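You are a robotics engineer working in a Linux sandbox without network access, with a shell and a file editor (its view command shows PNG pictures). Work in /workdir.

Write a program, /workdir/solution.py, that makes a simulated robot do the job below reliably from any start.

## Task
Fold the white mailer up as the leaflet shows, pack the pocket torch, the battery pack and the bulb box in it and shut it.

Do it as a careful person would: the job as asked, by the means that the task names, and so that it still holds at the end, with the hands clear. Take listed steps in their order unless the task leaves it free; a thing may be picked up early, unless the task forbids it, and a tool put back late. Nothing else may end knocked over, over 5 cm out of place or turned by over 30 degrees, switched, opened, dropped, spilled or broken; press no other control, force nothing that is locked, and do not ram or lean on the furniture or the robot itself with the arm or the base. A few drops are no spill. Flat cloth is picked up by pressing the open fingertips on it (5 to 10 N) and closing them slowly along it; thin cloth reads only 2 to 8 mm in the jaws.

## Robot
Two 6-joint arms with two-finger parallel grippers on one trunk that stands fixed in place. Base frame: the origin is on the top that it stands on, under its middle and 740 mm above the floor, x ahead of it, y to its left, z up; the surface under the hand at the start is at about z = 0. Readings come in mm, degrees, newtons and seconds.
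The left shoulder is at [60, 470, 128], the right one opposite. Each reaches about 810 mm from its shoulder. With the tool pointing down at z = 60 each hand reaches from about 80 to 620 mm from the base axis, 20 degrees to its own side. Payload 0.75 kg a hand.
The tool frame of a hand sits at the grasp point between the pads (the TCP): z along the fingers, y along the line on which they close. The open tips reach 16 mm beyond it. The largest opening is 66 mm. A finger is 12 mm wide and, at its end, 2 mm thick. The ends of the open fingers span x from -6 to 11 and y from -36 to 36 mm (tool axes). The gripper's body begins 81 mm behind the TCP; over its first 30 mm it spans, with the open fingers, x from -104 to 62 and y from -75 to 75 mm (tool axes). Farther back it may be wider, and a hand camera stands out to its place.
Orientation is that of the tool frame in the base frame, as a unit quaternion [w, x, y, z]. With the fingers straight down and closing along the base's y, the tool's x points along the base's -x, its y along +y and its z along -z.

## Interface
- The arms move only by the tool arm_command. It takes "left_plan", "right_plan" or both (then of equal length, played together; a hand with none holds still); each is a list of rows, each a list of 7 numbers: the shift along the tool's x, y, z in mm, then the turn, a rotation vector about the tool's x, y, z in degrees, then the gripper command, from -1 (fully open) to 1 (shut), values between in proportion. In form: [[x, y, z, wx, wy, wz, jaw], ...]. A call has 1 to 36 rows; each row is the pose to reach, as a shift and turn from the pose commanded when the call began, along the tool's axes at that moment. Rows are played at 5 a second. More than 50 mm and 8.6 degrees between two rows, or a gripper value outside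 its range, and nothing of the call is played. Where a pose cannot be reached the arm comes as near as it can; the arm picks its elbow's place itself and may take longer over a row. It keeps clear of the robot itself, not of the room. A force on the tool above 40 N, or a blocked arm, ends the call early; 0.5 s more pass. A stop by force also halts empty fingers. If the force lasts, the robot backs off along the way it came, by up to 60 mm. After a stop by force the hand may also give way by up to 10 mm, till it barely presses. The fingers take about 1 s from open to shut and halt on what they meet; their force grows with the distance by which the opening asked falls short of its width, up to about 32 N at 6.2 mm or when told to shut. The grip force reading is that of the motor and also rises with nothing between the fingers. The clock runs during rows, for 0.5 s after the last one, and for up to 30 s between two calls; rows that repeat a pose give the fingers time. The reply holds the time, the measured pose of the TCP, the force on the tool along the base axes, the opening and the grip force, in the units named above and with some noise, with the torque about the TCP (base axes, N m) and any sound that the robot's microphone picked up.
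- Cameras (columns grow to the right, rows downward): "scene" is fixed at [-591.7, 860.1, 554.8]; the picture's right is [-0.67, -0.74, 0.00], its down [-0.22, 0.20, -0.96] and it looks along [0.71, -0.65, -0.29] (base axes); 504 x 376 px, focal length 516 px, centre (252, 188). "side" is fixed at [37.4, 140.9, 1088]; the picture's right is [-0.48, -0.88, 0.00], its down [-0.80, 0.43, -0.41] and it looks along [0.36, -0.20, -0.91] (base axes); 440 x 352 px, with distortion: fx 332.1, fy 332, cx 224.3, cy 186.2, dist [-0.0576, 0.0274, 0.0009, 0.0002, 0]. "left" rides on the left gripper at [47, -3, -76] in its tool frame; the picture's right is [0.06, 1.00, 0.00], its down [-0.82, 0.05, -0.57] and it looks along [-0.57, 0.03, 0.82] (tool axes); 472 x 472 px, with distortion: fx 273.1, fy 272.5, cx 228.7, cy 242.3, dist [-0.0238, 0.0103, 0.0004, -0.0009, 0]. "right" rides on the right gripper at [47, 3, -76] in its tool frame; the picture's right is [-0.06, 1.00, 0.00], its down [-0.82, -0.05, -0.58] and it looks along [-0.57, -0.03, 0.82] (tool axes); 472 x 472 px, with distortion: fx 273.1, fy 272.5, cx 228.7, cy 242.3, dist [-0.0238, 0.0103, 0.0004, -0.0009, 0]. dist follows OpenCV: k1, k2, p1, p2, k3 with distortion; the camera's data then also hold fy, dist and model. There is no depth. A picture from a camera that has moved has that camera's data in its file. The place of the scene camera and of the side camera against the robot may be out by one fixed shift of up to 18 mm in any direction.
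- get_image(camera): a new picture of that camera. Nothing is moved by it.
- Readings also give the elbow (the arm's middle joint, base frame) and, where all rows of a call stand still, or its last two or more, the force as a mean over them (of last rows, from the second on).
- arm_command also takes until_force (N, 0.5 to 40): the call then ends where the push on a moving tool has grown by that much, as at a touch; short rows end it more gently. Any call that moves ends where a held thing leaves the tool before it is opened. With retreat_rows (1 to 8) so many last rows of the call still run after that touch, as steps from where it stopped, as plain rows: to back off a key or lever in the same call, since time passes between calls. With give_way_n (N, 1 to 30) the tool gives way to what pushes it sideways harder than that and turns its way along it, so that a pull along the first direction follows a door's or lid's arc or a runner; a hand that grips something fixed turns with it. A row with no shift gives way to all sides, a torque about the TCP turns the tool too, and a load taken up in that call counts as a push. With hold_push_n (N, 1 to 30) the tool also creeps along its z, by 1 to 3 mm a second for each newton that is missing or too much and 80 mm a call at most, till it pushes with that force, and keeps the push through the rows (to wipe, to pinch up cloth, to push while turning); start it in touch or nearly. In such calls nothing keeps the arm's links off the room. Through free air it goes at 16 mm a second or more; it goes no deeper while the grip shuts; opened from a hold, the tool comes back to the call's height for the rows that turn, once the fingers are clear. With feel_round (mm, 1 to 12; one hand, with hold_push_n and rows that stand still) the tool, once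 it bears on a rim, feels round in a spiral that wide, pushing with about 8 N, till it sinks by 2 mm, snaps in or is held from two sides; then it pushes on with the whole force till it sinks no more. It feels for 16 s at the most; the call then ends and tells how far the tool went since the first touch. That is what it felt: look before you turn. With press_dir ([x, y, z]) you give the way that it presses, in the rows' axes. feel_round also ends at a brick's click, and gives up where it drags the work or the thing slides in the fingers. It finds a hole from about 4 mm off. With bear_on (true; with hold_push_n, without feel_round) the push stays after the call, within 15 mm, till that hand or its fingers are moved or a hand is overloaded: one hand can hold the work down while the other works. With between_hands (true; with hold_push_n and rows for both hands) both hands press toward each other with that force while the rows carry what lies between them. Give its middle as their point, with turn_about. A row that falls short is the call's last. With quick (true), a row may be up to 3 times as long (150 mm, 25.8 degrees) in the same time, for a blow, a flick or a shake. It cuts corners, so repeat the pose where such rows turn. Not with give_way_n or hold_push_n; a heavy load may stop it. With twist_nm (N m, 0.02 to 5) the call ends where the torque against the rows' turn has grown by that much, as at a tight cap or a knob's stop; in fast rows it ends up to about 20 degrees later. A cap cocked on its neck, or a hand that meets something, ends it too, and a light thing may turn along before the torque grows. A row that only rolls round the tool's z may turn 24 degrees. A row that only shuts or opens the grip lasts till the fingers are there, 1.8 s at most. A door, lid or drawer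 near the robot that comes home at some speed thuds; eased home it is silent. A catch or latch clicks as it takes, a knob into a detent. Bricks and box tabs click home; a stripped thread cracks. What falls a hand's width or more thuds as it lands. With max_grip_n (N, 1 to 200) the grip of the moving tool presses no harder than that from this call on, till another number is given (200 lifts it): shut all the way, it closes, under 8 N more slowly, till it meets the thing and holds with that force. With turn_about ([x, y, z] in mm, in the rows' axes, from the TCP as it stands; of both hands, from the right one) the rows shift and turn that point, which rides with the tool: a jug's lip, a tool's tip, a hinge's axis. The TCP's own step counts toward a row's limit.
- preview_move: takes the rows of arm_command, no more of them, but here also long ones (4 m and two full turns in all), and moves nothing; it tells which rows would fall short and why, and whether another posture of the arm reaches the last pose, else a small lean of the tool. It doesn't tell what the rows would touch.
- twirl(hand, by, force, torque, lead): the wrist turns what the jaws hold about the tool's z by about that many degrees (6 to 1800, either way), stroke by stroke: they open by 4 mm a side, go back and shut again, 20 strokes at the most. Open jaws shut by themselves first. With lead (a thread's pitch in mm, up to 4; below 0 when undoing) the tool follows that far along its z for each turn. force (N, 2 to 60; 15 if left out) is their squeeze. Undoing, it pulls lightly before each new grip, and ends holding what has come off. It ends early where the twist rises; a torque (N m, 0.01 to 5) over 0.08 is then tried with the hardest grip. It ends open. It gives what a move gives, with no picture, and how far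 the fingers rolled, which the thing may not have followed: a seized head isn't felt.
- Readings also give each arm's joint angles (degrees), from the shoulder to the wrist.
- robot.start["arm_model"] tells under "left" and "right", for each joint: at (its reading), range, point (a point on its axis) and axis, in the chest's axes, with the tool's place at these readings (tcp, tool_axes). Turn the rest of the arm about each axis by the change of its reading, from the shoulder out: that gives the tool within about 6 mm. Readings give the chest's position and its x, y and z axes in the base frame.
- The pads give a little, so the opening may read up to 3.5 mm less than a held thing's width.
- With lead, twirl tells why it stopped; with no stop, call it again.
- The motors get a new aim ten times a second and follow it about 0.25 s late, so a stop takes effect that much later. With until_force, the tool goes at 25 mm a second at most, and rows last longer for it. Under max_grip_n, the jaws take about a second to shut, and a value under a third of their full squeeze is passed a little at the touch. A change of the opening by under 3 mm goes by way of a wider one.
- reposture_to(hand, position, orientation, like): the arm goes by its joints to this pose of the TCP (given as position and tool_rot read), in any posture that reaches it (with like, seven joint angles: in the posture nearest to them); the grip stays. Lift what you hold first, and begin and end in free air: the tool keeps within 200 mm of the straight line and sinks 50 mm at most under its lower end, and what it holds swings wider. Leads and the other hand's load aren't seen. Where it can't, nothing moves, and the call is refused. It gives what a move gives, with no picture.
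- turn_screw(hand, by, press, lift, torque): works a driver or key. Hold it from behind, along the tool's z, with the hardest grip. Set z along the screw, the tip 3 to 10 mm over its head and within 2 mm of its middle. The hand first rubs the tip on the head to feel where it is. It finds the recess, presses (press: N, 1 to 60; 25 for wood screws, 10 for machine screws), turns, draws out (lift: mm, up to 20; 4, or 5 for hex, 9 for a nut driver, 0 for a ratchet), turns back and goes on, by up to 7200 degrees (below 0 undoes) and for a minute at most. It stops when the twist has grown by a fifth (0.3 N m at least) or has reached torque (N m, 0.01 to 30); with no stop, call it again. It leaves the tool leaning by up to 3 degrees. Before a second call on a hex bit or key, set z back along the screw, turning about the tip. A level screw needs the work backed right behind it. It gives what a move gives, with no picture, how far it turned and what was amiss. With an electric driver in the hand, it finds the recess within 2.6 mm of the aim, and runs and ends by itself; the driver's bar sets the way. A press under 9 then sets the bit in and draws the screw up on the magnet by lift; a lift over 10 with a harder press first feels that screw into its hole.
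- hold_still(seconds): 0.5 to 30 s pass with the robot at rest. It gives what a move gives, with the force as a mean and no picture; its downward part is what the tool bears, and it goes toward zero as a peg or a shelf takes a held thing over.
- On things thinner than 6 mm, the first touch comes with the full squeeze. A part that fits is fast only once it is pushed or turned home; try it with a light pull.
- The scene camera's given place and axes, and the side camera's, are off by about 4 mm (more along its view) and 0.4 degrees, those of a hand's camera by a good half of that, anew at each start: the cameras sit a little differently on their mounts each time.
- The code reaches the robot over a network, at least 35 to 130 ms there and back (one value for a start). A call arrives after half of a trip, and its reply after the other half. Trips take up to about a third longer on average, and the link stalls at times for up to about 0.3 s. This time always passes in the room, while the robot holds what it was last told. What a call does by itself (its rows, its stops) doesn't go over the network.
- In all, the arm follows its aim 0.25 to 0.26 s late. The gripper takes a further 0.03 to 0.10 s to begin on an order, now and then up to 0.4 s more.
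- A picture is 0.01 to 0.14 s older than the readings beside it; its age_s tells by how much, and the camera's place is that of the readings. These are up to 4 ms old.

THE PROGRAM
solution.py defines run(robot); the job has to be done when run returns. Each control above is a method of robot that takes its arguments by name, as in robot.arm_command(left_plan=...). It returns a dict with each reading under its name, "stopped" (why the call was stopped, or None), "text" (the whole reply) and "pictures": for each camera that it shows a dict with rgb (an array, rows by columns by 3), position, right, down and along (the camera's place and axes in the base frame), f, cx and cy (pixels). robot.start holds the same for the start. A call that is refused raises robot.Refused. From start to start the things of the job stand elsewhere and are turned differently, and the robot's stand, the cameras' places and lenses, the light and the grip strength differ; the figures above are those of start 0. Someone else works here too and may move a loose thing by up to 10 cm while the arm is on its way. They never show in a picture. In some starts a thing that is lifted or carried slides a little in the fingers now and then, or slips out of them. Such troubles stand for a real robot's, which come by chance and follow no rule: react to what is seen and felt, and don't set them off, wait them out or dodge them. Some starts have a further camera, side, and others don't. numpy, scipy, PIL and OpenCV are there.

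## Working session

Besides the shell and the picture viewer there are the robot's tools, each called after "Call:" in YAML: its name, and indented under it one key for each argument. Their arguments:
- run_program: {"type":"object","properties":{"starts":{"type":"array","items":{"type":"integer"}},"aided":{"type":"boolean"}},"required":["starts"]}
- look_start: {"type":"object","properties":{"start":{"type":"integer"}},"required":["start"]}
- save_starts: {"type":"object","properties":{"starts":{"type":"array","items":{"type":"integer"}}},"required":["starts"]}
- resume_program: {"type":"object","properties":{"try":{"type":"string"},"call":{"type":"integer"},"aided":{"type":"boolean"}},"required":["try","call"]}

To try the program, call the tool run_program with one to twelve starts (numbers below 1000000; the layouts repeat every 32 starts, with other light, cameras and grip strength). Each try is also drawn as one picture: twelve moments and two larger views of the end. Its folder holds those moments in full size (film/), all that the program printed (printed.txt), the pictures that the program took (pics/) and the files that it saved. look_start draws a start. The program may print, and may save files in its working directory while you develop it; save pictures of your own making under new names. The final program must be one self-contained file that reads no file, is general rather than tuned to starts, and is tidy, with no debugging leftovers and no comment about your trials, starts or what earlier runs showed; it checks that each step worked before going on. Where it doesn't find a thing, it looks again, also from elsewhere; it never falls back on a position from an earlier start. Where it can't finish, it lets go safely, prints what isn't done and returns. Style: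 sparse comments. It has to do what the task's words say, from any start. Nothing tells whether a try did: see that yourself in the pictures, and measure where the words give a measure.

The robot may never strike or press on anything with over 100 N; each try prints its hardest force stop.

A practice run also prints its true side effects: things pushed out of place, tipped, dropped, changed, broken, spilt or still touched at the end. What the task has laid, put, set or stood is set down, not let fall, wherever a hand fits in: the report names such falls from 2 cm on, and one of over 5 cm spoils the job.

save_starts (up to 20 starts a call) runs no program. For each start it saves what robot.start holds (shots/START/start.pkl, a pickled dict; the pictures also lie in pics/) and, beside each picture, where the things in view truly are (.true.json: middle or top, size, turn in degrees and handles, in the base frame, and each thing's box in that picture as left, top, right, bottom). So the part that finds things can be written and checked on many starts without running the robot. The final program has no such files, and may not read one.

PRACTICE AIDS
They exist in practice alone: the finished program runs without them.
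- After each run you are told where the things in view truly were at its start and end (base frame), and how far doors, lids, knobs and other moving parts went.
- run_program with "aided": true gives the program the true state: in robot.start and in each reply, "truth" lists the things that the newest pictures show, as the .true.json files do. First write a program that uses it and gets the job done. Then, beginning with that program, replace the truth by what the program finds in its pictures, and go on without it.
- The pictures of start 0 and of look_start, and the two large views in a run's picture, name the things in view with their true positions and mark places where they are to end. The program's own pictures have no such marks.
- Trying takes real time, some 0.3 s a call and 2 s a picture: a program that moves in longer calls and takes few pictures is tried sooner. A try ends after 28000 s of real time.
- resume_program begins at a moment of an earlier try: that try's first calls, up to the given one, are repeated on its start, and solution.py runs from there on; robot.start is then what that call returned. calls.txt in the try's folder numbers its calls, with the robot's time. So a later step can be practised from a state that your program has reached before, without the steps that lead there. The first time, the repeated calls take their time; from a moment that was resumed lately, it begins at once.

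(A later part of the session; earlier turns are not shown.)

```bash
cd /workdir; cat src/c_see.py src/d_arm.py
```

```text
# ---------------------------------------------------------------- pictures

FINGER_OUTLINE = np.array([[19.8, 14.8, -29.7], [9, .25, 16.2], [-.7, -.35, 15.3], [-20.1, 6.05, -24.2]])


FACE, OUTLINE, FLUTES = range(3)


def in_sight(eye, angles):
    """Marks that can be seen from the eye: number of the edge point, kind, offset from it and the way across."""
    P, out = folded(angles, EDGE_PANEL, EDGE_AT), folded(angles, EDGE_PANEL, EDGE_OUT, 0)
    up = folded(angles, EDGE_PANEL, np.tile(EZ, (len(P), 1)), 0)
    ray = (P - eye) / norm(P - eye, axis=1)[:, None]
    across = np.cross(ray, np.cross(up, out))
    across *= (np.sign((across * out).sum(1)) / (norm(across, axis=1) + 1e-9))[:, None]
    facing = -(ray * up).sum(1)
    half = CARD / 2 * np.where(EDGE_CUT, np.abs((across * up).sum(1)), 1)[:, None]
    offsets = np.array([np.sign(facing)[:, None] * up * CARD / 2, across * half, 0 * P])
    past = P + across * (half + .6) - eye
    ground = eye - past * (eye[2] / np.minimum(past[:, 2], -1e-3))[:, None]
    open_cut = EDGE_CUT & ~hidden(angles, eye, P + offsets[FACE] + out, EDGE_PANEL)
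    kind, i = np.nonzero([open_cut & (np.abs(facing) > .15) & (up[:, 2] * facing > .15),
                          (norm(ground, axis=1) < 420) & ~hidden(angles, eye, ground, -1),
                          open_cut & ((ray * out).sum(1) < -.45)])
    return i, kind, offsets[kind, i], across[i]


class View:
    """A picture with the camera's pose in the base frame."""

    def __init__(self, cam, C):
        self.cam, self.C = cam, C
        rgb = cam['rgb'].astype(np.float32)
        soft = cv2.GaussianBlur(rgb, (0, 0), 1)
        green = gaussian_filter(np.log((rgb[..., 1] + 8) / (rgb[..., 0] + 8)), .8)
        counts, levels = np.histogram(green[soft[..., 1] > 60], np.arange(.06, .36, .01))
        counts = gaussian_filter(counts.astype(float), 1.5)
        peaks = np.flatnonzero((counts >= np.roll(counts, 1)) & (counts >= np.roll(counts, -1)) & (counts > 800))
        self.green = green - (levels[peaks[-1]] + .005 if len(peaks) else .21)
        self.table = np.clip(1 + self.green / .15, 0, 1)
        light = np.percentile(np.r_[soft[..., 1][self.table > .7], 130], 70)
        block = np.ones((9, 9), np.uint8)
        dark = ((soft.max(2) < .6 * light) & (self.table < .55)).astype(np.uint8)
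        self.robot = cv2.dilate(cv2.morphologyEx(dark, cv2.MORPH_OPEN, block), block)
        self.maps = -gaussian_filter(rgb[..., 0], .7) / 60, self.table * 1.3, np.clip(-self.green - .17, 0, .3) * 6

    def edges(self, C, angles, reach):
        """Seeks each mark across its edge; gives point, kind, way across, place found and whether it is clear."""
        i, kind, offset, across = in_sight(C[:3, 3], angles)
        P = folded(angles, EDGE_PANEL[i], EDGE_AT[i])
        base, uv, ahead = (project(self.cam, apply(inv(C), P + d)) for d in (0, offset, offset + across))
        n = (ahead - uv) / (norm(ahead - uv, axis=1)[:, None] + 1e-9)
        ok = (apply(inv(C), P)[:, 2] > 20) & (sample(self.robot, uv, 0, 1) == 0)
        i, kind, base, uv, n = (a[ok] for a in (i, kind, base, uv, n))
        s = np.arange(-reach - 3.5, reach + 3.51, .5)
        line, beside = uv[:, None] + n[:, None] * s[:, None], n[:, None, ::-1] * [1.5, -1.5]
        profile = np.zeros(line.shape[:2])
        for k, image in enumerate(self.maps):
            profile[kind == k] = np.mean([sample(image, (line + d * beside)[kind == k]) for d in (-1, 0, 1)], 0)

        def at(d):
            return profile[:, 7 + d:len(s) - 7 + d]

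        ridge = (at(-2) + at(0) + at(2)) / 3 - (at(-7) + at(7)) / 2
        score = np.choose(kind[:, None], [at(2) - at(-2), (at(2) + at(4) - at(-2) - at(-4)) / 2, ridge])
        score *= sample(self.robot, line, 0, 1)[:, 7:-7] == 0
        s = s[7:-7]
        j = ((np.minimum(score, 1) + .2 * score) * (1 - .5 * (s / reach) ** 2)).argmax(1).clip(1, len(s) - 2)
        a, b, c = (score[np.arange(len(j)), j + k] for k in (-1, 0, 1))
        found = s[j] + .5 * np.clip((a - c) / (2 * (a - 2 * b + c) - 1e-6), -1, 1)
        return i, kind, n, (base * n).sum(1) + found, (b > .37) & (a > 0) & (c > 0)


class Fit:
    """Fits the mailer's place, the free creases (name: spread in degrees) and small camera errors to a view."""

    def __init__(self, view, M, angles, free=(), slide=(8, 8, 3), camera=(.8, .25), reaches=(16, 10, 6, 4, 3)):
        free = dict(free)
        spread = np.r_[slide, list(free.values()), np.repeat(camera, 3)]
        x = np.zeros(len(spread))

        def state(x):
            v = x * spread
            place = M @ planar(*v[:3])
            bent = {**angles, **{name: angles.get(name, 0) + d for name, d in zip(free, v[3:])}}
            return place, bent, nudge(inv(place) @ view.C, v[-6:])

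        def errors(x):
            _, bent, C = state(x)
            return (project(view.cam, apply(inv(C), folded(bent, EDGE_PANEL[i], EDGE_AT[i]))) * n).sum(1) - target

        for reach in reaches:
            _, bent, C = state(x)
            i, kind, n, target, clear = view.edges(C, bent, reach)
            for _ in range(3):
                r = errors(x)
                J = np.stack([(errors(x + 1e-3 * e) - r) * 1e3 for e in np.eye(len(x))], 1)
                weight = clear / (1 + (4 * r / reach) ** 2) * (2 / reach) ** 2 * np.where(kind == FACE, 1, .5)
                A = J.T @ (J * weight[:, None]) + np.eye(len(x))
                x = x - np.linalg.solve(A, J.T @ (weight * r) + x)
        self.M, self.angles, self.camera = state(x)
        self.covariance = np.linalg.inv(A) * np.outer(spread, spread)
        self.doubt = dict(zip(free, np.sqrt(np.diag(self.covariance))[3:]))
        matched, sure = clear & (np.abs(errors(x)) < 1.6), kind != FACE
        self.matched, self.share = matched.sum(), (matched & sure).sum() / max(1, sure.sum())
        self.support = {name: ((matched & sure)[EDGE_PANEL[i] == k].sum(), sure[EDGE_PANEL[i] == k].sum())
                        for k, name in enumerate(PANELS)}


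def camera_shift(views, mount):
    """How far a hand's camera sits from its given place, from the outlines of the open fingers."""
    points, ways = [], []
    for side in (-1, 1):
        f = (FINGER_OUTLINE + [0, 33, 0]) * [1, side, 1]
        for k, parts in enumerate((np.linspace(.3, .93, 8), (.3, .5, .7), np.linspace(.07, .9, 8))):
            points += [f[k] + (f[k + 1] - f[k]) * t for t in parts]
            ways += [unit(f[k + 1] - f[k]) * side] * len(parts)
    points, shift = np.array(points), np.zeros(3)
    image = gaussian_filter(np.max([w.cam['rgb'][..., 1] for w in views], 0).astype(np.float32), .7)

    def pixels(P):
        return project(views[0].cam, apply(inv(mount), P))

    for reach in (22, 14, 8, 4, 3):
        uv = pixels(points - shift)
        t = pixels(points + ways - shift) - uv
        n = t[:, ::-1] * [-1, 1] / norm(t, axis=1)[:, None]
        s = np.arange(-reach - 1, reach + 1.01, .25)
        profile = sample(image, uv[:, None] + n[:, None] * s[:, None])
        step = (profile[:, 8:] - profile[:, :-8]) * np.sign(np.median(profile[:, -1] - profile[:, 0]))
        step *= np.minimum(profile[:, 8:], profile[:, :-8]) < 110
        target, clear = (uv * n).sum(1) + s[4:-4][step.argmax(1)], step.max(1) > 20
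        shift = least_squares(lambda d: np.r_[((pixels(points - d) * n).sum(1) - target) * clear, d / 2.5],
                              shift, loss='cauchy', f_scale=reach / 5).x
    return shift


# ---------------------------------------------------------------- arms

JOINTS = [0, 1, 3, 4, 5, 6]
UPPER_ARM, FOREARM, HAND = np.array([59.55, 0, 300]), 300, 199.7
JOINT_DRAG = np.array([.33, .57, .42, .18, .1, .3])      # degrees that a joint trails its command
JOINT_GIVE = np.array([0, .152, .147, .9, .45, 0])       # degrees a N m
BODY = np.array([[0, -48, -103, 27], [0, 0, -108, 30], [0, 48, -103, 27], [-42, 0, -110, 26], [-78, 0, -108, 27],
                 [48, 0, -82, 15], [0, 0, -155, 35], [0, 0, -200, 40]], float)
WALL = -600
FINGER = np.array([[4, 1, 11, 6], [3, 3, -2, 11], [1, 6, -22, 18], [0, 8, -52, 26]], float)


class Arm:
    """Joint angles are as read; adding offset to them gives the true posture."""

    def __init__(self, start, name):
        model = start['arm_model'][name]
        self.name, self.limits = name, np.array(model['range'])[JOINTS]
        self.root, self.sense = model['point'][1] + np.round(start['chest position']), np.sign(model['axis'][0][2])
        self.offset, self.bias, self.way = np.zeros((3, 6))
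        self.mount = self.given_mount = inv(read_pose(start, name)) @ camera_pose(start['pictures'][name])
        self.read(start)
        self.want, self.sent, self.opening, self.press = self.q, None, 66, 0

    def links(self, q):
        A = rot(EZ * self.sense * q[0])
        B, C = A @ rot(EY * q[1]), A @ rot(EY * (q[1] + q[2]))
        D = C @ rot(EZ * self.sense * q[3])
        R = D @ rot(EY * q[4]) @ rot(EZ * self.sense * q[5])
        elbow = self.root + B @ UPPER_ARM
        wrist = elbow + C[:, 2] * FOREARM
        turn_axes = [self.sense * EZ, A[:, 1], A[:, 1], self.sense * C[:, 2], D[:, 1], self.sense * R[:, 2]]
        return pose(R, wrist + R[:, 2] * HAND), elbow, wrist, turn_axes

    def true_pose(self, q):
        return self.links(q + self.offset)[0]

    def postures(self, T):
        """Both wrist postures for a pose, and how much the arm falls short of it."""
        w = T[:3, 3] - T[:3, 2] * HAND - self.root
        d, u, lean = norm(w), norm(UPPER_ARM), deg(np.arctan2(UPPER_ARM[0], UPPER_ARM[2]))
        turn = deg(np.arctan2(w[1], w[0]))
        bend = deg(np.arccos(np.clip((d * d - u * u - FOREARM ** 2) / (2 * u * FOREARM), -1, 1)))
        lift = deg(np.arccos(w[2] / d) - np.arctan2(FOREARM * sin(bend), u + FOREARM * cos(bend))) - lean
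        W = (rot(EZ * turn) @ rot(EY * (lift + bend + lean))).T @ T[:3, :3]
        a, b, c = deg([np.arctan2(W[1, 2], W[0, 2]), np.arccos(np.clip(W[2, 2], -1, 1)), np.arctan2(W[2, 1], -W[2, 0])])
        s = self.sense
        return [np.array([s * turn, lift, bend + lean, wrap(s * a + k), b * cos(k), wrap(s * c + k)])
                for k in (0, 180)], d - u - FOREARM + 8

    def as_read(self, T, near):
        return min(self.postures(T)[0], key=lambda q: np.abs(q - near)[3:].sum())

    def heel(self, q):
        """The bend of the upper arm, which swings backward when the hand comes near."""
        return self.root + UPPER_ARM[2] * np.array([sin(q[1]) * cos(q[0]), self.sense * sin(q[1]) * sin(q[0]), cos(q[1])])

    def room(self, q):
        return min(*(q - self.limits[:, 0]), *(self.limits[:, 1] - q), self.heel(q)[1] - WALL - 62)

    def solve(self, T, near):
        q = self.as_read(T, near + self.offset) - self.offset
        if self.postures(T)[1] > 0 or self.room(q) < 2:
            raise Trouble(f'the {self.name} hand cannot reach {np.round(T[:3, 3])}')
        return q

    def line(self, poses, q, mm, degrees):
        path, A = [q], self.true_pose(q)
        for B in poses:
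            n = int(np.ceil(max(1, *np.divide(gap(A, B), (mm, degrees)))))
            for i in range(n):
                path.append(self.solve(blend(A, B, (i + 1) / n), path[-1]))
            A = B

    def read(self, reply):
        self.q = self.as_read(read_pose(reply, self.name), np.array(reply[self.name + '_joint angles'])[JOINTS])
        self.force = np.array(reply.get(self.name + '_mean force', reply[self.name + '_ft_force']))
        self.width = reply[self.name + '_width']

    @property
    def at(self):
        return self.true_pose(self.q)

    @property
    def goal(self):
        return self.true_pose(self.want)

    def command(self, q):
        """The pose to send so that the soft joints come to rest at q, pressing down as told."""
        self.way, self.want = np.clip(self.way + (q - self.want) * 10, -1, 1), q
        T, elbow, wrist, turn_axes = self.links(q)
        pivots = [self.root, self.root, elbow, elbow, wrist, wrist]
        masses = [(1, .3 * self.root + .7 * elbow, .8), (2, elbow + (wrist - elbow) / 3, .32),
                  (3, wrist + (elbow - wrist) / 6, .41), (4, apply(T, [0, 0, -147]), .12), (5, apply(T, [-10, 0, -95]), .7),
                  (5, apply(T, [4, 0, 16]), -self.press / 9.81)]
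        load = [sum(np.cross(c - pivots[i], EZ * 9.81e-3 * m) @ turn_axes[i] for k, c, m in masses if k >= i)
                for i in range(6)]
        return self.links(q + JOINT_GIVE * load + self.bias + JOINT_DRAG * self.way)[0]

    def spheres(self, q, fingers=None):
        """The hand and the forearm as spheres, with 'all' of the fingers, their 'roots' or none of them."""
        T, elbow, wrist, _ = self.links(q + self.offset)
        finger = FINGER[{'all': 0, 'roots': 2, None: 4}[fingers]:] + [0, self.opening / 2, 0, 0]
        hand = np.r_[BODY, finger, finger * [1, -1, 1, 1]]
        arm = [[*(wrist + (elbow - wrist) * t), 36] for t in np.linspace(.2, 1, 5)] + [[*self.heel(q), 48]]
        return np.r_[np.c_[apply(T, hand[:, :3]), hand[:, 3]], arm]


class Rig:
    """Moves both arms and keeps them clear of each other and of what stands about."""

    def __init__(self, robot):
        self.robot = robot
        self.arms = self.left, self.right = [Arm(robot.start, name) for name in ('left', 'right')]
        self.M, self.angles, self.clicks = None, {}, 0
        self.fixtures = np.array([[0, 0, z, 48 if z < 100 else 35] for z in range(20, 700, 40)]
                                 + [[*a.root[:2], z, r] for a in self.arms for z, r in ((0, 95), (90, 65))], float)

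    def other(self, arm):
        return self.right if arm is self.left else self.left

    def call(self, name, **args):
        reply = getattr(self.robot, name)(**args)
        if 'left_position' in reply:
            for arm in self.arms:
                arm.read(reply)
        self.clicks += ''.join(re.findall('heard:.*', reply.get('text', ''))).count('click')
        return reply

    def card(self, *changes, but=(), wary=0):
        """Spheres on the raised parts of the mailer, as it is and with each change of its creases."""
        if self.M is None:
            return np.zeros((0, 4))
        keep = np.array([name not in but for name in PANELS])[GRID_PANEL]
        P = np.concatenate([folded({**self.angles, **c}, GRID_PANEL[keep], GRID_AT[keep]) for c in ({}, *changes)])
        P = np.unique(np.round(P[P[:, 2] > 8] / 6), axis=0) * 6
        return np.c_[apply(self.M, P), 3 + wary * P[:, 2]]

    def clearance(self, arm, path, around, fingers):
        around, out = np.r_[self.fixtures, around], []
        for q in path:
            S = arm.spheres(q, fingers)
            low = (S[:, 2] - S[:, 3])[:None if fingers == 'all' else len(BODY)]
            out.append(min((cdist(S[:, :3], around[:, :3]) - S[:, 3:] - around[:, 3]).min(),
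                           low.min() - 14, (S[:, 1] - S[:, 3]).min() - WALL))
        return np.array(out)

    def choose(self, arm, options, around=None, fingers=None, limit=60, costs=None):
        """Of the options (lists of poses), the number of the easiest one and its path in the joints."""
        mate, ranked = self.other(arm), []
        around = mate.spheres(mate.q, 'all') if around is None else around
        for k, poses in enumerate(options):
            for q in arm.postures(poses[0])[0]:
                try:
                    path = arm.line(poses, q - arm.offset, 25, 8)
                except Trouble:
                    continue
                cost = (np.abs(path[0] - arm.want).sum() / 60 + max(0, np.abs(np.diff(path, axis=0)).max() - 14)
                        + max(0, 10 - min(map(arm.room, path))) + max(0, 14 - np.abs(path[:, 4]).min()))
                ranked.append((cost + (0 if costs is None else costs[k]), k, path))
        best = (limit, None, None)
        for cost, k, path in sorted(ranked, key=lambda r: r[0]):
            if cost < best[0]:
                cost += 1.5 * max(0, 20 - self.clearance(arm, path, around, fingers).min())
                best = min(best, (cost, k, path), key=lambda r: r[0])
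        if best[1] is None:
            raise Trouble(f'the {arm.name} hand has no way to work at {np.round(options[0][-1][:3, 3])}')
        self.cost = best[0]
        return best[1:]

    def route(self, arm, q):
        """Postures to pass on the way to q, each leg straight in the joints."""
        def lifted(near):
            found = [[]]
            for dz, back in itertools.product((50, 110, 180), (0, 80, -80)):
                T = raised(arm.true_pose(near), dz)
                T[:2, 3] += back * unit(arm.root[:2] - T[:2, 3])
                try:
                    found.append([arm.solve(T, near)])
                except Trouble:
                    pass
            return found

        def shortfall(a, b):
            key = a.tobytes() + b.tobytes()
            if key not in legs:
                t = np.linspace(0, 1, int(np.abs(b - a).max() / 6) + 8)
                clear = self.clearance(arm, a + (b - a) * t[:, None], around, 'all')
                allowed = np.minimum(20, np.minimum(max(clear[0] - 3, -30) + 200 * t * (clear[0] < 20),
                                                    max(clear[-1] - 3, -30) + 200 * (1 - t) * (clear[-1] < 20)))
                legs[key] = max(0, (allowed - clear).max())
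            return legs[key]

        mate = self.other(arm)
        legs, best, around = {}, (np.inf, None), np.r_[self.card(wary=.06), mate.spheres(mate.q, 'all')]
        for a, b in sorted(itertools.product(lifted(arm.q), lifted(q)), key=lambda ab: len(ab[0] + ab[1])):
            way = [arm.q, *a, *b, q]
            best = min(best, (sum(map(shortfall, way, way[1:])), way[1:]), key=lambda r: r[0])
            if best[0] == 0:
                break
        return best[1]

    def jump(self, arm, q):
        arm.sent = arm.command(q)
        x, y, z, w = Rotation.from_matrix(arm.sent[:3, :3]).as_quat().tolist()
        reply = self.call('reposture_to', hand=arm.name, position=arm.sent[:3, 3].tolist(), orientation=[w, x, y, z],
                          like=np.insert(q, 2, 0).tolist())
        return self.went_through(reply)

    def went_through(self, reply):
        if not (reply['stopped'] or 'out of reach' in reply['text'] or 'short by' in reply['text']):
            return True
        for arm in self.arms:
            arm.want, arm.sent, arm.press = arm.q, None, 0
        return False

    def go(self, arm, q, opening=None):
        """Takes the hand through free air to a posture."""
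        if opening is not None and opening < arm.opening:
            self.grip(arm, opening)
        for step in self.route(arm, q):
            if not self.jump(arm, step):
                raise Trouble(f'the {arm.name} arm was stopped on its way')
        if opening is not None and opening > arm.opening:
            self.grip(arm, opening)

    def play(self, paths, openings=None, carrying=False, **extras):
        """Plays paths of equal length, one for each arm that is named; False if the robot stopped early."""
        rows = {}
        for arm in paths:
            if arm.sent is None:
                self.jump(arm, arm.q)
            rows[arm] = [(arm.sent, arm.opening)]
        for k, step in enumerate(zip(*paths.values())):
            aims = {arm: arm.command(q) for arm, q in zip(paths, step)}
            n = int(np.ceil(max(1, np.max([np.divide(gap(rows[a][-1][0], T), (49, 8.4)) for a, T in aims.items()]))))
            for arm, T in aims.items():
                arm.opening = arm.opening if openings is None else openings[k]
                rows[arm] += [(blend(rows[arm][-1][0], T, (i + 1) / n), arm.opening) for i in range(n)]
        i = 1
        while i < len(rows[arm]):
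            plans = {}
            for arm in paths:
                if arm.sent is None:
                    self.jump(arm, arm.q)
                steps = [(inv(arm.sent) @ T, opening) for T, opening in rows[arm][i:i + 36]]
                plans[arm.name + '_plan'] = [np.r_[D[:3, 3], rotvec(D[:3, :3]), 1 - w / 33].tolist() for D, w in steps]
                arm.sent = rows[arm][i:i + 36][-1][0]
            reply = self.call('arm_command', **plans, **extras)
            slipped = re.search(r'row (\d+).*left the tool', reply['stopped'] or '')
            if slipped and not carrying:
                i += max(1, int(slipped[1]) - 1)
                for arm in paths:
                    arm.sent = None
            elif self.went_through(reply):
                i += 36
            else:
                return False
        for arm, path in paths.items():
            arm.want = path[-1]
        return True

    def move(self, arm, *poses, openings=None, mm=12, degrees=4, rest=0, **extras):
        path, widths = [arm.want], [arm.opening]
        for T, width in zip(poses, openings or widths * len(poses)):
            leg = list(arm.line([T], path[-1], mm, degrees)[1:])
            path, widths = path + leg, widths + list(np.linspace(widths[-1], width, len(leg) + 1)[1:])
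        return self.play({arm: path[1:] + path[-1:] * rest}, widths[1:] + widths[-1:] * rest, **extras)

    def follow(self, tracks, **extras):
        """Takes each arm through its poses, one pose a row."""
        return self.play({arm: arm.line(poses, arm.want, 999, 999)[1:] for arm, poses in tracks.items()}, **extras)

    def grip(self, arm, opening, **extras):
        return self.play({arm: [arm.want]}, [opening], **extras)

    def bear(self, force, *arms):
        for arm in arms:
            arm.press = force
        return self.play({arm: [arm.want] for arm in arms})

    def settle(self, arm, tolerance=1.0):
        for _ in range(2):
            if gap(arm.at, arm.goal)[0] < tolerance:
                break
            error = arm.want - arm.q
            big = np.abs(error) > .06
            arm.bias += error * big * np.where(error * arm.way > 0, 1, .5)
            arm.way = np.where(big, np.sign(error), arm.way)
            self.play({arm: [arm.want] * 2})

    def insist(self, arm, T, most=20):
        """Pushes on till the hand is at the pose in spite of what resists it."""
        more = np.zeros(3)
        for _ in range(2):
            more += (T - arm.at)[:3, 3]
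            self.move(arm, pose(None, more * min(1, most / norm(more))) @ T, mm=4, rest=1)

    def picture(self, arm):
        cam = self.call('get_image', camera=arm.name)['pictures'][arm.name]
        q = arm.as_read(camera_pose(cam) @ inv(arm.given_mount), arm.q)
        view = View(cam, arm.true_pose(q) @ arm.mount)
        view.arm, view.q = arm, q
        return view
```

```bash
cd /workdir; head -c 29000 src/e_job.py
```

```text
# ---------------------------------------------------------------- the job

CENTRE = np.array([0, 50, 0])
FRONT = ['front', 'front ear+', 'front ear-']
BACK = ['back', 'back ear+', 'back ear-', 'lid', 'tuck', 'wing+', 'wing-']


def on_flap(name, angles, radius, along, behind=3):
    """A point behind a flap's outer face, in the mailer's frame and clear of the table."""
    a = angles.get(name, 0)
    p = apply(crease(name, angles), [radius * cos(a) + behind * sin(a), along, radius * sin(a) - behind * cos(a)])
    return np.r_[p[:2], max(p[2], 4.5)]


class Job(Rig):
    def __init__(self, robot):
        super().__init__(robot)
        self.places, self.shots = [], []

    def note(self, what):
        pass

    def near(self, side):
        """The arm at that end of the mailer."""
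        return self.left if side * self.M[1, 0] > 0 else self.right

    def bearing(self, arm, point):
        return deg(np.arctan2(*(point - arm.root)[1::-1]))

    def gaze(self, arm, R, target, distance):
        return pose(R, target - R @ apply(arm.mount, EZ * distance))

    def stand(self, arm, poses, opening=None, costs=None):
        mate = self.other(arm)
        around = np.r_[self.card(wary=.1), mate.spheres(mate.q, 'all')]
        _, path = self.choose(arm, [[T, T] for T in poses], around, 'all', 40, costs)
        self.go(arm, path[0], opening)

    def park(self, arm):
        side = np.sign(arm.root[1])
        self.stand(arm, [tool(aim(-20 * side, 0, roll), [340, 380 * side, 170]) for roll in (0, 90, -90)])

    def calibrate(self, arms):
        """Learns the joints' and cameras' errors from pictures of the flat blank."""
        self.places.append(self.M)
        for arm in arms:
            target = apply(self.M, CENTRE)
            target += unit((arm.root - target) * [1, 1, 0]) * np.clip(norm(arm.root - target) - 520, 0, 130)
            for tilt, roll, distance in ((12, 0, 260), (15, 70, 220), (25, 140, 230), (25, -140, 230), (15, -70, 220)):
                try:
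                    self.stand(arm, [self.gaze(arm, aim(self.bearing(arm, target), tilt + more, roll), target, distance + far)
                                     for more in (0, 12, -20) for far in (0, 30)], 66)
                except Trouble:
                    continue
                view = self.picture(arm)
                fit = Fit(view, self.M, self.angles, slide=(.01,) * 3, camera=(30, 6), reaches=(40, 30, 20, 14, 8, 5, 3, 3))
                self.note(f'view {fit.matched} {fit.share:.2f}')
                if fit.matched > 90 and fit.share > .6:
                    covariance = 4 * fit.covariance[3:, 3:] + np.diag(np.repeat([.4, .1], 3) ** 2)
                    self.shots.append((view, fit.camera, np.linalg.inv(np.linalg.cholesky(covariance)), len(self.places) - 1))
            self.park(arm)
        views = [[s[0] for s in self.shots if s[0].arm is arm] for arm in self.arms]
        shifts = [camera_shift(v, arm.given_mount) if v else np.zeros(3) for arm, v in zip(self.arms, views)]
        spread = np.r_[np.tile([1, .6, .6, 2, 1.2, 3, .5, .5, .5, .25, .25, .25], 2), np.tile([20, 20, 6], len(self.places))]

        def adopt(x):
            v = x * spread
            for arm, shift, own in zip(self.arms, shifts, v[:24].reshape(2, 12)):
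                arm.offset, arm.mount = own[:6], pose(None, shift + own[6:9]) @ arm.given_mount @ pose(rot(own[9:]))
            return [M @ planar(*d) for M, d in zip(self.places, v[24:].reshape(-1, 3))]

        def errors(x):
            places = adopt(x)
            return np.concatenate([W @ delta(C, inv(places[k]) @ w.arm.true_pose(w.q) @ w.arm.mount)
                                   for w, C, W, k in self.shots] + [x])

        best = least_squares(errors, np.zeros(len(spread)), loss='soft_l1', f_scale=2, max_nfev=12)
        self.places = adopt(best.x)
        self.M = self.places[-1]
        self.note(f'cal {best.cost:.0f} {len(self.shots)} {self.left.offset} {self.right.offset}')

    def look(self, arm, free=(), slide=(8, 8, 3), reaches=(16, 10, 6, 4, 3)):
        fit = Fit(self.picture(arm), self.M, self.angles, free, slide, reaches=reaches)
        if fit.matched > 40 and fit.share > .55:
            self.M, self.angles = fit.M, fit.angles
        self.note(f'look {fit.matched} {fit.share:.2f} ' + ' '.join(f'{n}~{fit.angles[n]:.0f}' for n in dict(free)))
        return fit

    def hold(self, arm, work, spots, changes):
        """Presses the mailer down with both fingertips, out of the way of the other hand's work.

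        A spot is (x, y, the way the hand points over the mailer, opening)."""
        mate = self.other(arm)
        around = np.concatenate([self.card(*changes)] + [mate.spheres(q, 'all') for q in [mate.q, *work]])
        options, before = [], arm.opening
        for (x, y, azimuth, arm.opening), tilt, roll in itertools.product(spots, (10, 20, 30, 40), (0, 180)):
            T = self.M @ tool(aim(azimuth, tilt, roll), [x, y, CARD + 5 * sin(tilt) - 1])
            options.append([raised(T, 25), T])
        k, path = self.choose(arm, options, around, 'roots')
        opening, arm.opening = arm.opening, before
        self.go(arm, path[0], opening)
        self.settle(arm)
        self.move(arm, options[k][1], mm=6)
        self.bear(18, arm)
        self.note(f'hold {spots[k // 8]} {k % 8 // 2 * 10 + 10} {k % 2 * 180} cost {self.cost:.0f}')

    def let_go(self, arm):
        arm.press = 0
        self.move(arm, raised(arm.goal, 45))

    def work(self, arm, plan, variants, opening, moving=(), holder=None, fingers=None):
        """Brings the hand to the start of the best variant of a plan, looks, and plans anew from there.

        A holder (spots, changes of the creases) has the other hand press the mailer down first."""
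        mate, before, arm.opening = self.other(arm), arm.opening, opening
        around = np.r_[self.card(but=moving), mate.spheres(mate.q, 'all')[:0 if holder else None]]
        k, path = self.choose(arm, [plan(v) for v in variants], around, fingers)
        self.note(f'work {variants[k]} cost {self.cost:.0f}')
        if holder:
            self.hold(mate, path, *holder)
        arm.opening = before
        self.go(arm, path[0], opening)
        self.settle(arm)
        self.look(arm)
        return plan(variants[k])

    def measure(self, arm, name, guesses):
        """Looks for the angle of a crease, starting from each of the guesses."""
        view = self.picture(arm)
        fit = max((Fit(view, self.M, {**self.angles, name: a}, {name: 8}, (12, 12, 4), reaches=(30, 20, 12, 6, 4, 3)) for a in guesses), key=lambda f: f.matched)
        self.M, self.angles = fit.M, fit.angles
        self.note(f'look {fit.matched} {fit.share:.2f} {name}~{fit.angles[name]:.0f} {np.array(fit.support[name])}')
        return fit.angles[name]

    def prise(self, arm, name, length, along, peak=40):
        """Raises a flat flap: one fingertip stands by its crease, the other pinches its cut edge and lifts it."""
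        def plan(finger):
            H = self.M @ crease(name, self.angles)
            return [H @ tool(aim(180, tilt - a, 90 * finger), [length - 61, along, z], w, finger) for a, z, w in track]

        track = [(0, 25, 66), (0, .5, 66), (0, .5, 63), *[(a, .5, 60) for a in (0, 0, 0, 0, 0, 2, 5, 8, *np.linspace(12, peak, 7), *[peak] * 12)]]
        for tilt in (2.4, 2.9, 2, 2.6, 3.2):
            poses = self.work(arm, plan, (1, -1), 66, [name])
            self.move(arm, *poses[:2], mm=6)
            self.bear(8, arm)
            self.follow({arm: poses[2:10]}, openings=[45] * 8, max_grip_n=6)
            arm.press = 13
            self.follow({arm: poses[10:]})
            self.note(f'prised {arm.width}')
            self.grip(arm, 66, max_grip_n=200)
            arm.press = 0
            self.move(arm, raised(poses[-1], 20), raised(poses[0], 45), degrees=8)
            self.settle(arm, 3)
            if self.measure(arm, name, (0, 12, 24)) > 9.5:
                return
        raise Trouble(f'the {name} flap does not come up')

    def sweep(self, arm, track, moving, turns=(0,), rolls=(90, -90), leans=(0,), holder=None):
        """Poses that take a fingertip along a track of (point, crease frame, tilt, opening).

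        The hand points against the frame's z, tilted toward its crease; a negative opening names the leading finger."""
        def plan(variant):
            turn, roll, lean = variant
            return [self.M @ tool(H[:3, :3] @ aim(180 + turn, tilt, roll) @ rot(EY * lean * sin(roll)), point, w, -sin(roll))
                    for point, H, tilt, w in track]

        return self.work(arm, plan, list(itertools.product(turns, rolls, leans)), abs(track[0][3]), moving, holder)

    def wedge(self, name, bent, radius, along, tilt):
        """A row of a track that squeezes a flap toward its parent, with a fingertip behind each."""
        angles = {**self.angles, **bent}
        H, point = crease(name, angles), on_flap(name, angles, radius, along)
        return point, H, tilt, -max(0, (apply(inv(H), point)[2] + 2.5) / sin(tilt))

    def arc(self, name, along, rows, opening=0):
        H = crease(name, self.angles)
        return [(on_flap(name, {**self.angles, name: a}, r, along), H, tilt, opening) for a, r, tilt in rows]

    def fold_front(self, arm):
        self.prise(arm, 'front', 62.5, 40)
        rows = [(25, 85, 45), (0, 75, 45), (3, 53, 45)] + [(a, 53 - a / 25, 45) for a in (*range(15, 151, 15), 154)]
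        holder = [(15, 38, -90, 66)], [{'front': a} for a in (60, 120, 150)]
        poses = self.sweep(arm, self.arc('front', 30, rows), FRONT, (0, 20, -20), holder=holder)
        self.move(arm, *poses[:3], mm=6)
        self.move(arm, *poses[3:], mm=10)
        self.call('hold_still', seconds=10)
        self.note('over')
        self.move(arm, *poses[:5:-1], raised(poses[0], 50), mm=15)
        self.angles.update({'front': 88, 'front ear+': -12, 'front ear-': -12})
        self.note('front done#')
        self.let_go(self.other(arm))
        self.park(self.other(arm))
        self.survey(arm, dict.fromkeys(FRONT, 10))

    def fold_back(self):
        arm, holder = self.left, self.right
        self.prise(arm, 'tuck', 56.8, 0)
        rows = [(10, 240, 40), (0, 230, 40), (2, 205, 40)] + [(a, 204, max(40, 40 + (a - 90) / 3)) for a in range(10, 141, 10)]
        spots = [(143, -10, 180, 66), (170, 0, 180, 66)]
        poses = self.sweep(arm, self.arc('back', -20, rows, 66), BACK, (0, 20, -20), holder=(spots, [{'back': a} for a in range(30, 151, 20)]))
        self.move(arm, *poses[:3], mm=6)
        self.move(arm, *poses[3:], mm=15, rest=12)
        self.note('over')
        self.move(arm, *poses[:10:-1], self.M @ pose(None, (0, 170, 5)) @ inv(self.M) @ poses[11], mm=15)
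        self.angles.update(back=70)
        self.note('raised#')
        rows = [(35, 110, 55), (50, 50, 55)] + [(a, 50 - a / 40, 55) for a in (*range(60, 151, 15), 154)]
        poses = self.sweep(arm, self.arc('back', -45, rows), BACK, (0, 15, -15))
        self.move(arm, *poses, mm=8)
        self.note('over')
        self.insist(arm, poses[-1])
        self.call('hold_still', seconds=10)
        self.note('dwelt#')
        self.move(arm, *poses[:2:-1], poses[0], mm=12)
        self.angles.update(back=88)
        self.note('back done#')
        self.let_go(holder)

    def across(self, name, bent, radius, along, lean, finger, inward=0):
        """Tool pose in the mailer's frame with a flap between the fingers, leaning along its crease."""
        angles = {**self.angles, **bent}
        P = crease(name, angles) @ pose(rot(-EY * angles.get(name, 0)))
        return P @ tool(axes([-cos(lean), -sin(lean), 0], finger * EZ), [radius, along, inward])

    def seize(self, arm, wall, along, leans, goal=None):
        """Grips a wall to hold the mailer, and slides it to the goal if there is one."""
        def plan(variant):
            T = self.M @ self.across(wall, {wall: 90}, 43, along, *variant, 0 if wall == 'front' else 3.3)
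            return [T @ pose(None, -EZ * 55), T] + [blend(self.M, goal, t) @ inv(self.M) @ T for t in np.linspace(.1, 1, 10) if goal is not None]

        poses = self.work(arm, plan, list(itertools.product(leans, (1, -1))), 30, () if goal is None else PANELS)
        self.move(arm, *poses[:2], mm=10)
        self.grip(arm, 0, max_grip_n=22)
        self.note(f'seized {arm.width}')
        if goal is not None:
            self.move(arm, *poses[2:], rest=2)
            self.M = goal
            self.note('carried#')

    def release(self, arm):
        self.grip(arm, 26, max_grip_n=200)
        self.move(arm, arm.goal @ pose(None, -EZ * 60), arm.goal @ pose(None, -EZ * 90), mm=20)

    def upright(self, arm, side):
        """Takes the lid by a wing and brings the back wall upright."""
        def plan(variant):
            A, B = (self.M @ self.across('lid', {'back': a}, 55, -100 * side, *variant) for a in ((self.angles['back'] + 90) / 2, 94))
            return [A @ pose(None, -EZ * 65), A, B, B @ pose(None, -EZ * 70)]

        poses = self.work(arm, plan, list(itertools.product(-side * np.array([45, 60, 75]), (1, -1))), 66)
        self.move(arm, *poses[:3], openings=[66, 66, 6], mm=8, rest=6)
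        self.note('upright')
        self.grip(arm, 50)
        self.move(arm, poses[3], mm=20)
        self.angles['back'] = 88
        self.note('upright done')

    def fold_ear(self, arm, wall, side):
        name, H = f'{wall} ear{MARK[side]}', crease('outer' + MARK[side], self.angles)
        way, track = side * (1 if wall == 'back' else -1), []
        for a in (-50, *range(-30, 136, 15), 145):
            turn = -way * np.interp(a, (0, 150), (-5, 22) if wall == 'back' else (-5, 10))
            track.append((on_flap(name, {**self.angles, name: a}, 38, 17 * way, 5), H @ planar(0, 0, turn), 52, 0))
        track.insert(0, (track[0][0] + [55 * side, 0, 40], *track[0][1:]))
        poses = self.sweep(arm, track, [name], (0, 10, -10), (90, -90, 180))
        self.move(arm, *poses, mm=8, rest=18)
        self.note('ear over#')
        self.move(arm, *poses[:8:-1], poses[9] @ pose(None, -EZ * 50), mm=15)
        self.angles[name] = 86
        self.note('ear done#')

    def fold_side(self, arm, side):
        """Raises a side wall and rolls its inner half over, between the fingers, till the tabs are in their slots."""
        names = outer, rim, inner = [part + MARK[side] for part in ('outer', 'rim', 'inner')]
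        self.prise(arm, inner, 60.7, -15 * side, 36)
        H = crease(outer, self.angles)

        def row(wall, top, flap, radius, tilt, opening):
            point = on_flap(inner, {outer: wall, rim: top, inner: flap}, radius, -20 * side)
            return point, H, tilt, -(min(66, (90.5 - side * point[0]) / cos(tilt)) if opening is None else opening)

        rise = [(0, 0, 25, 85, 40, 0), (0, 0, 0, 75, 40, 0), (0, 0, 3, 51, 40, 0), (0, 0, 20, 50, 40, 0), (12, 8, 24, 49, 40, 0),
                *[(wall, 8, 26, 49, 42, 0) for wall in (25, 40, 55, 70, 82, 93)]]
        leave = [(wall, 0, 10, 49, 48, 0) for wall in (70, 45, 20)]
        roll = [(20, 3, 15, 8, 52, 0), (40, 3, 15, 8, 52, 0), (55, 3, 15, 8, 48, 20), (70, 3, 15, 8, 44, 50), (88, 3, 15, 8, 40, 66),
                (90, 25, 18, 9, 40, 66), (90, 50, 20, 11, 40, 66), (90, 75, 22, 14, 40, 66), (90, 100, 25, 19, 40, 66)]
        lower = [(90, 95, 40, 31, 32, None), (90, 90, 55, 42, 24, None), (90, 85, 72, 47, 17, None)]
        track = [row(*r) for r in rise + leave + roll + lower]
        track += [(np.array([side * (90.3 - w * cos(tilt) / 2), -20, 15 + w * sin(tilt) / 2]), H, tilt, 0)
                  for tilt, w in ((15, 20), (7, 14), (0, 10), (-6, 10))]
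        poses, openings = self.sweep(arm, track, names), [abs(r[3]) for r in track]
        self.move(arm, *poses[:11], mm=8, rest=12)
        self.move(arm, *poses[11:15], mm=12)
        self.move(arm, *poses[15:19], openings=openings[15:19], mm=7)
        self.move(arm, *poses[19:23], openings=openings[19:23], mm=4, rest=15)
        self.note('rim')
        self.move(arm, *poses[23:26], openings=openings[23:26], mm=5)
        self.note('rolled')
        self.clicks = 0
        for _ in range(4):
            self.move(arm, poses[-4], openings=[26], mm=5)
            self.grip(arm, 0, max_grip_n=200)
            self.move(arm, *poses[-3:], mm=3, degrees=2.5)
            self.note(f'turn {arm.width}')
            self.grip(arm, 26)
            if self.clicks >= 2:
                break
        self.move(arm, poses[-2], raised(poses[-2], 90), mm=15)
        self.angles.update({**dict.fromkeys(names, 90), 'back ear' + MARK[side]: 90, 'front ear' + MARK[side]: 90})
        self.note('side done#')

    def fold_wing(self, arm, side):
        """Folds a wing onto the lid between the fingers."""
        name = 'wing' + MARK[side]
        track = [self.wedge(name, {name: a}, 44, 53 * side, min(120, 180 - a / 2)) for a in (-15, -15, *range(0, 161, 20), 168)]
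        track[0] = (track[0][0] + track[0][1][:3, :3] @ [45, 0, -25], *track[0][1:])
        poses, openings = self.sweep(arm, track, [name], leans=side * np.array([15, 30, 42])), [abs(row[3]) for row in track]
        self.move(arm, *poses[1:], openings=openings[1:], mm=7)
        self.note('wing over')
        self.call('hold_still', seconds=5)
        self.move(arm, *poses[-2:5:-1], openings=openings[-2:5:-1], mm=15)
        self.move(arm, poses[6] @ pose(None, -EZ * 60), mm=15)
        self.angles[name] = 90
        self.note('wing done#')

    def shut(self, arm, side):
        """Bends the tuck flap between the fingers, steers it in behind the front wall and presses the lid down."""
        steps = [(0, -35, 110), (0, 0, 110), (0, 20, 112), (3, 40, 116), (8, 65, 120), (14, 90, 124), (20, 112, 124),
                 *[(lid, 112, 124) for lid in (30, 40, 50, 58, 66)]]
        track = [self.wedge('tuck', {'lid': lid, 'tuck': tuck}, 35, 0, tilt) for lid, tuck, tilt in steps]
        for lid, tilt in ((67, 126), (74, 138), (82, 150), (90, 165), (93, 168)):
            angles = {**self.angles, 'lid': lid}
            track.append((on_flap('lid', angles, 67, 0, 2.5), crease('tuck', angles), tilt, 62))
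        poses = self.sweep(arm, track, ['lid', 'tuck', 'wing+', 'wing-'], leans=-side * np.array([0, 15, 30, 45]))
        openings = [abs(row[3]) for row in track]
        for i in range(1, len(poses)):
            self.move(arm, poses[i], openings=[openings[i]], mm=7, degrees=3)
            self.note(f'shut {i} w{arm.width}#')
        self.bear(10, arm)
        self.note('pressed#')
        self.let_go(arm)
        self.angles.update({'lid': 90, 'tuck': 90})
        self.note('shut done#')

    def slide(self, goal, spots):
        """Slides the mailer to the goal with a fingertip of each named arm on its spot."""
        hub = np.mean([[*spot, 0] for spot in spots.values()], 0)
        A, B = self.M @ pose(None, hub), goal @ pose(None, hub)
        n = int(max(*np.divide(gap(A, B), (10, 3)))) + 2
        tracks, starts, around = {}, {}, self.card()
        for arm, spot in spots.items():
            points = [apply(blend(A, B, t), ([*spot, CARD] - hub) * [1 + .02 * t, 1 + .02 * t, 1]) for t in np.linspace(0, 1, n)]
            options = [[tool(aim(self.bearing(arm, p) + turn, tilt, roll), p + EZ * sin(tilt) * (5 if roll % 180 == 0 else 2))
                        for p in points] for turn, tilt, roll in itertools.product((0, 40, -40), (0, 20, 35), (0, 90, -90))]
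            before, arm.opening = arm.opening, 0
            try:
                k, path = self.choose(arm, [[raised(o[0], 25), *o[::4], o[-1]] for o in options], around, 'roots', 25)
            finally:
                arm.opening = before
            tracks[arm], starts[arm] = options[k], path[0]
            around = np.concatenate([around] + [arm.spheres(q) for q in path])
        for arm in spots:
            self.go(arm, starts[arm], 0)
            self.settle(arm)
        self.follow({arm: [raised(t[0], z) for z in (15, 6, -1)] for arm, t in tracks.items()})
        self.bear(8, *spots)
        self.follow({arm: [raised(T, -1) for T in t + t[-1:]] for arm, t in tracks.items()})
        for arm in spots:
            arm.press = 0
        self.M = goal
        self.note('slid')
        self.follow({arm: [raised(t[-1], z) for z in (3, 12, 30)] for arm, t in tracks.items()})

    def turn(self, goal):
        """Slides the mailer to the goal with both hands, on the flat spots that they reach best."""
        flat = [(x, y) for x, y in ((0, 245), (0, 165), (0, -85), (185, 0), (-185, 0), (120, 0), (-120, 0), (108, -80), (-108, -80), (0, 0))
                if y < 50 or not self.angles.get('back')]

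        def effort(pair):
            return sum(norm(apply(M, [*spot, 0]) - arm.root) ** 3 for M in (self.M, goal) for arm, spot in zip(self.arms, pair))

        for pair in sorted((p for p in itertools.permutations(flat, 2) if norm(np.subtract(*p)) > 200), key=effort)[:10]:
            try:
                self.note(f'work {pair}')
                return self.slide(goal, dict(zip(self.arms, pair)))
            except Trouble:
                continue
        raise Trouble('the hands cannot turn the mailer')

    def view(self, arm, panels=(), target=(0, 10, 25), distance=260):
        """Takes the hand to where its camera sees most of the mailer and of the named panels."""
        weight = 1 + 5 * np.isin(EDGE_PANEL, [list(PANELS).index(name) for name in panels])
        poses, seen = [], []
        for turn, tilt in itertools.product(range(-90, 91, 30), (12, 27, 42)):
            point = apply(self.M, target)
            C = pose(aim(self.bearing(arm, point) + turn, tilt), point) @ pose(None, -EZ * distance)
            poses += [C @ pose(rot(EZ * spin)) @ inv(arm.mount) for spin in range(0, 360, 45)]
            i, kind, *_ = in_sight(apply(inv(self.M), C[:3, 3]), self.angles)
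            P = apply(inv(C) @ self.M, folded(self.angles, EDGE_PANEL[i], EDGE_AT[i]))
            seen += [weight[i][(kind != FACE) & (norm(P[:, :2], axis=1) < .6 * P[:, 2])].sum()] * 8
        self.stand(arm, poses, 66, 25 * (1 - np.array(seen) / max(seen)))

    def survey(self, arm, free=()):
        self.view(arm, free)
        return self.look(arm, free, (20, 20, 8), (40, 30, 20, 14, 8, 5, 3))
```

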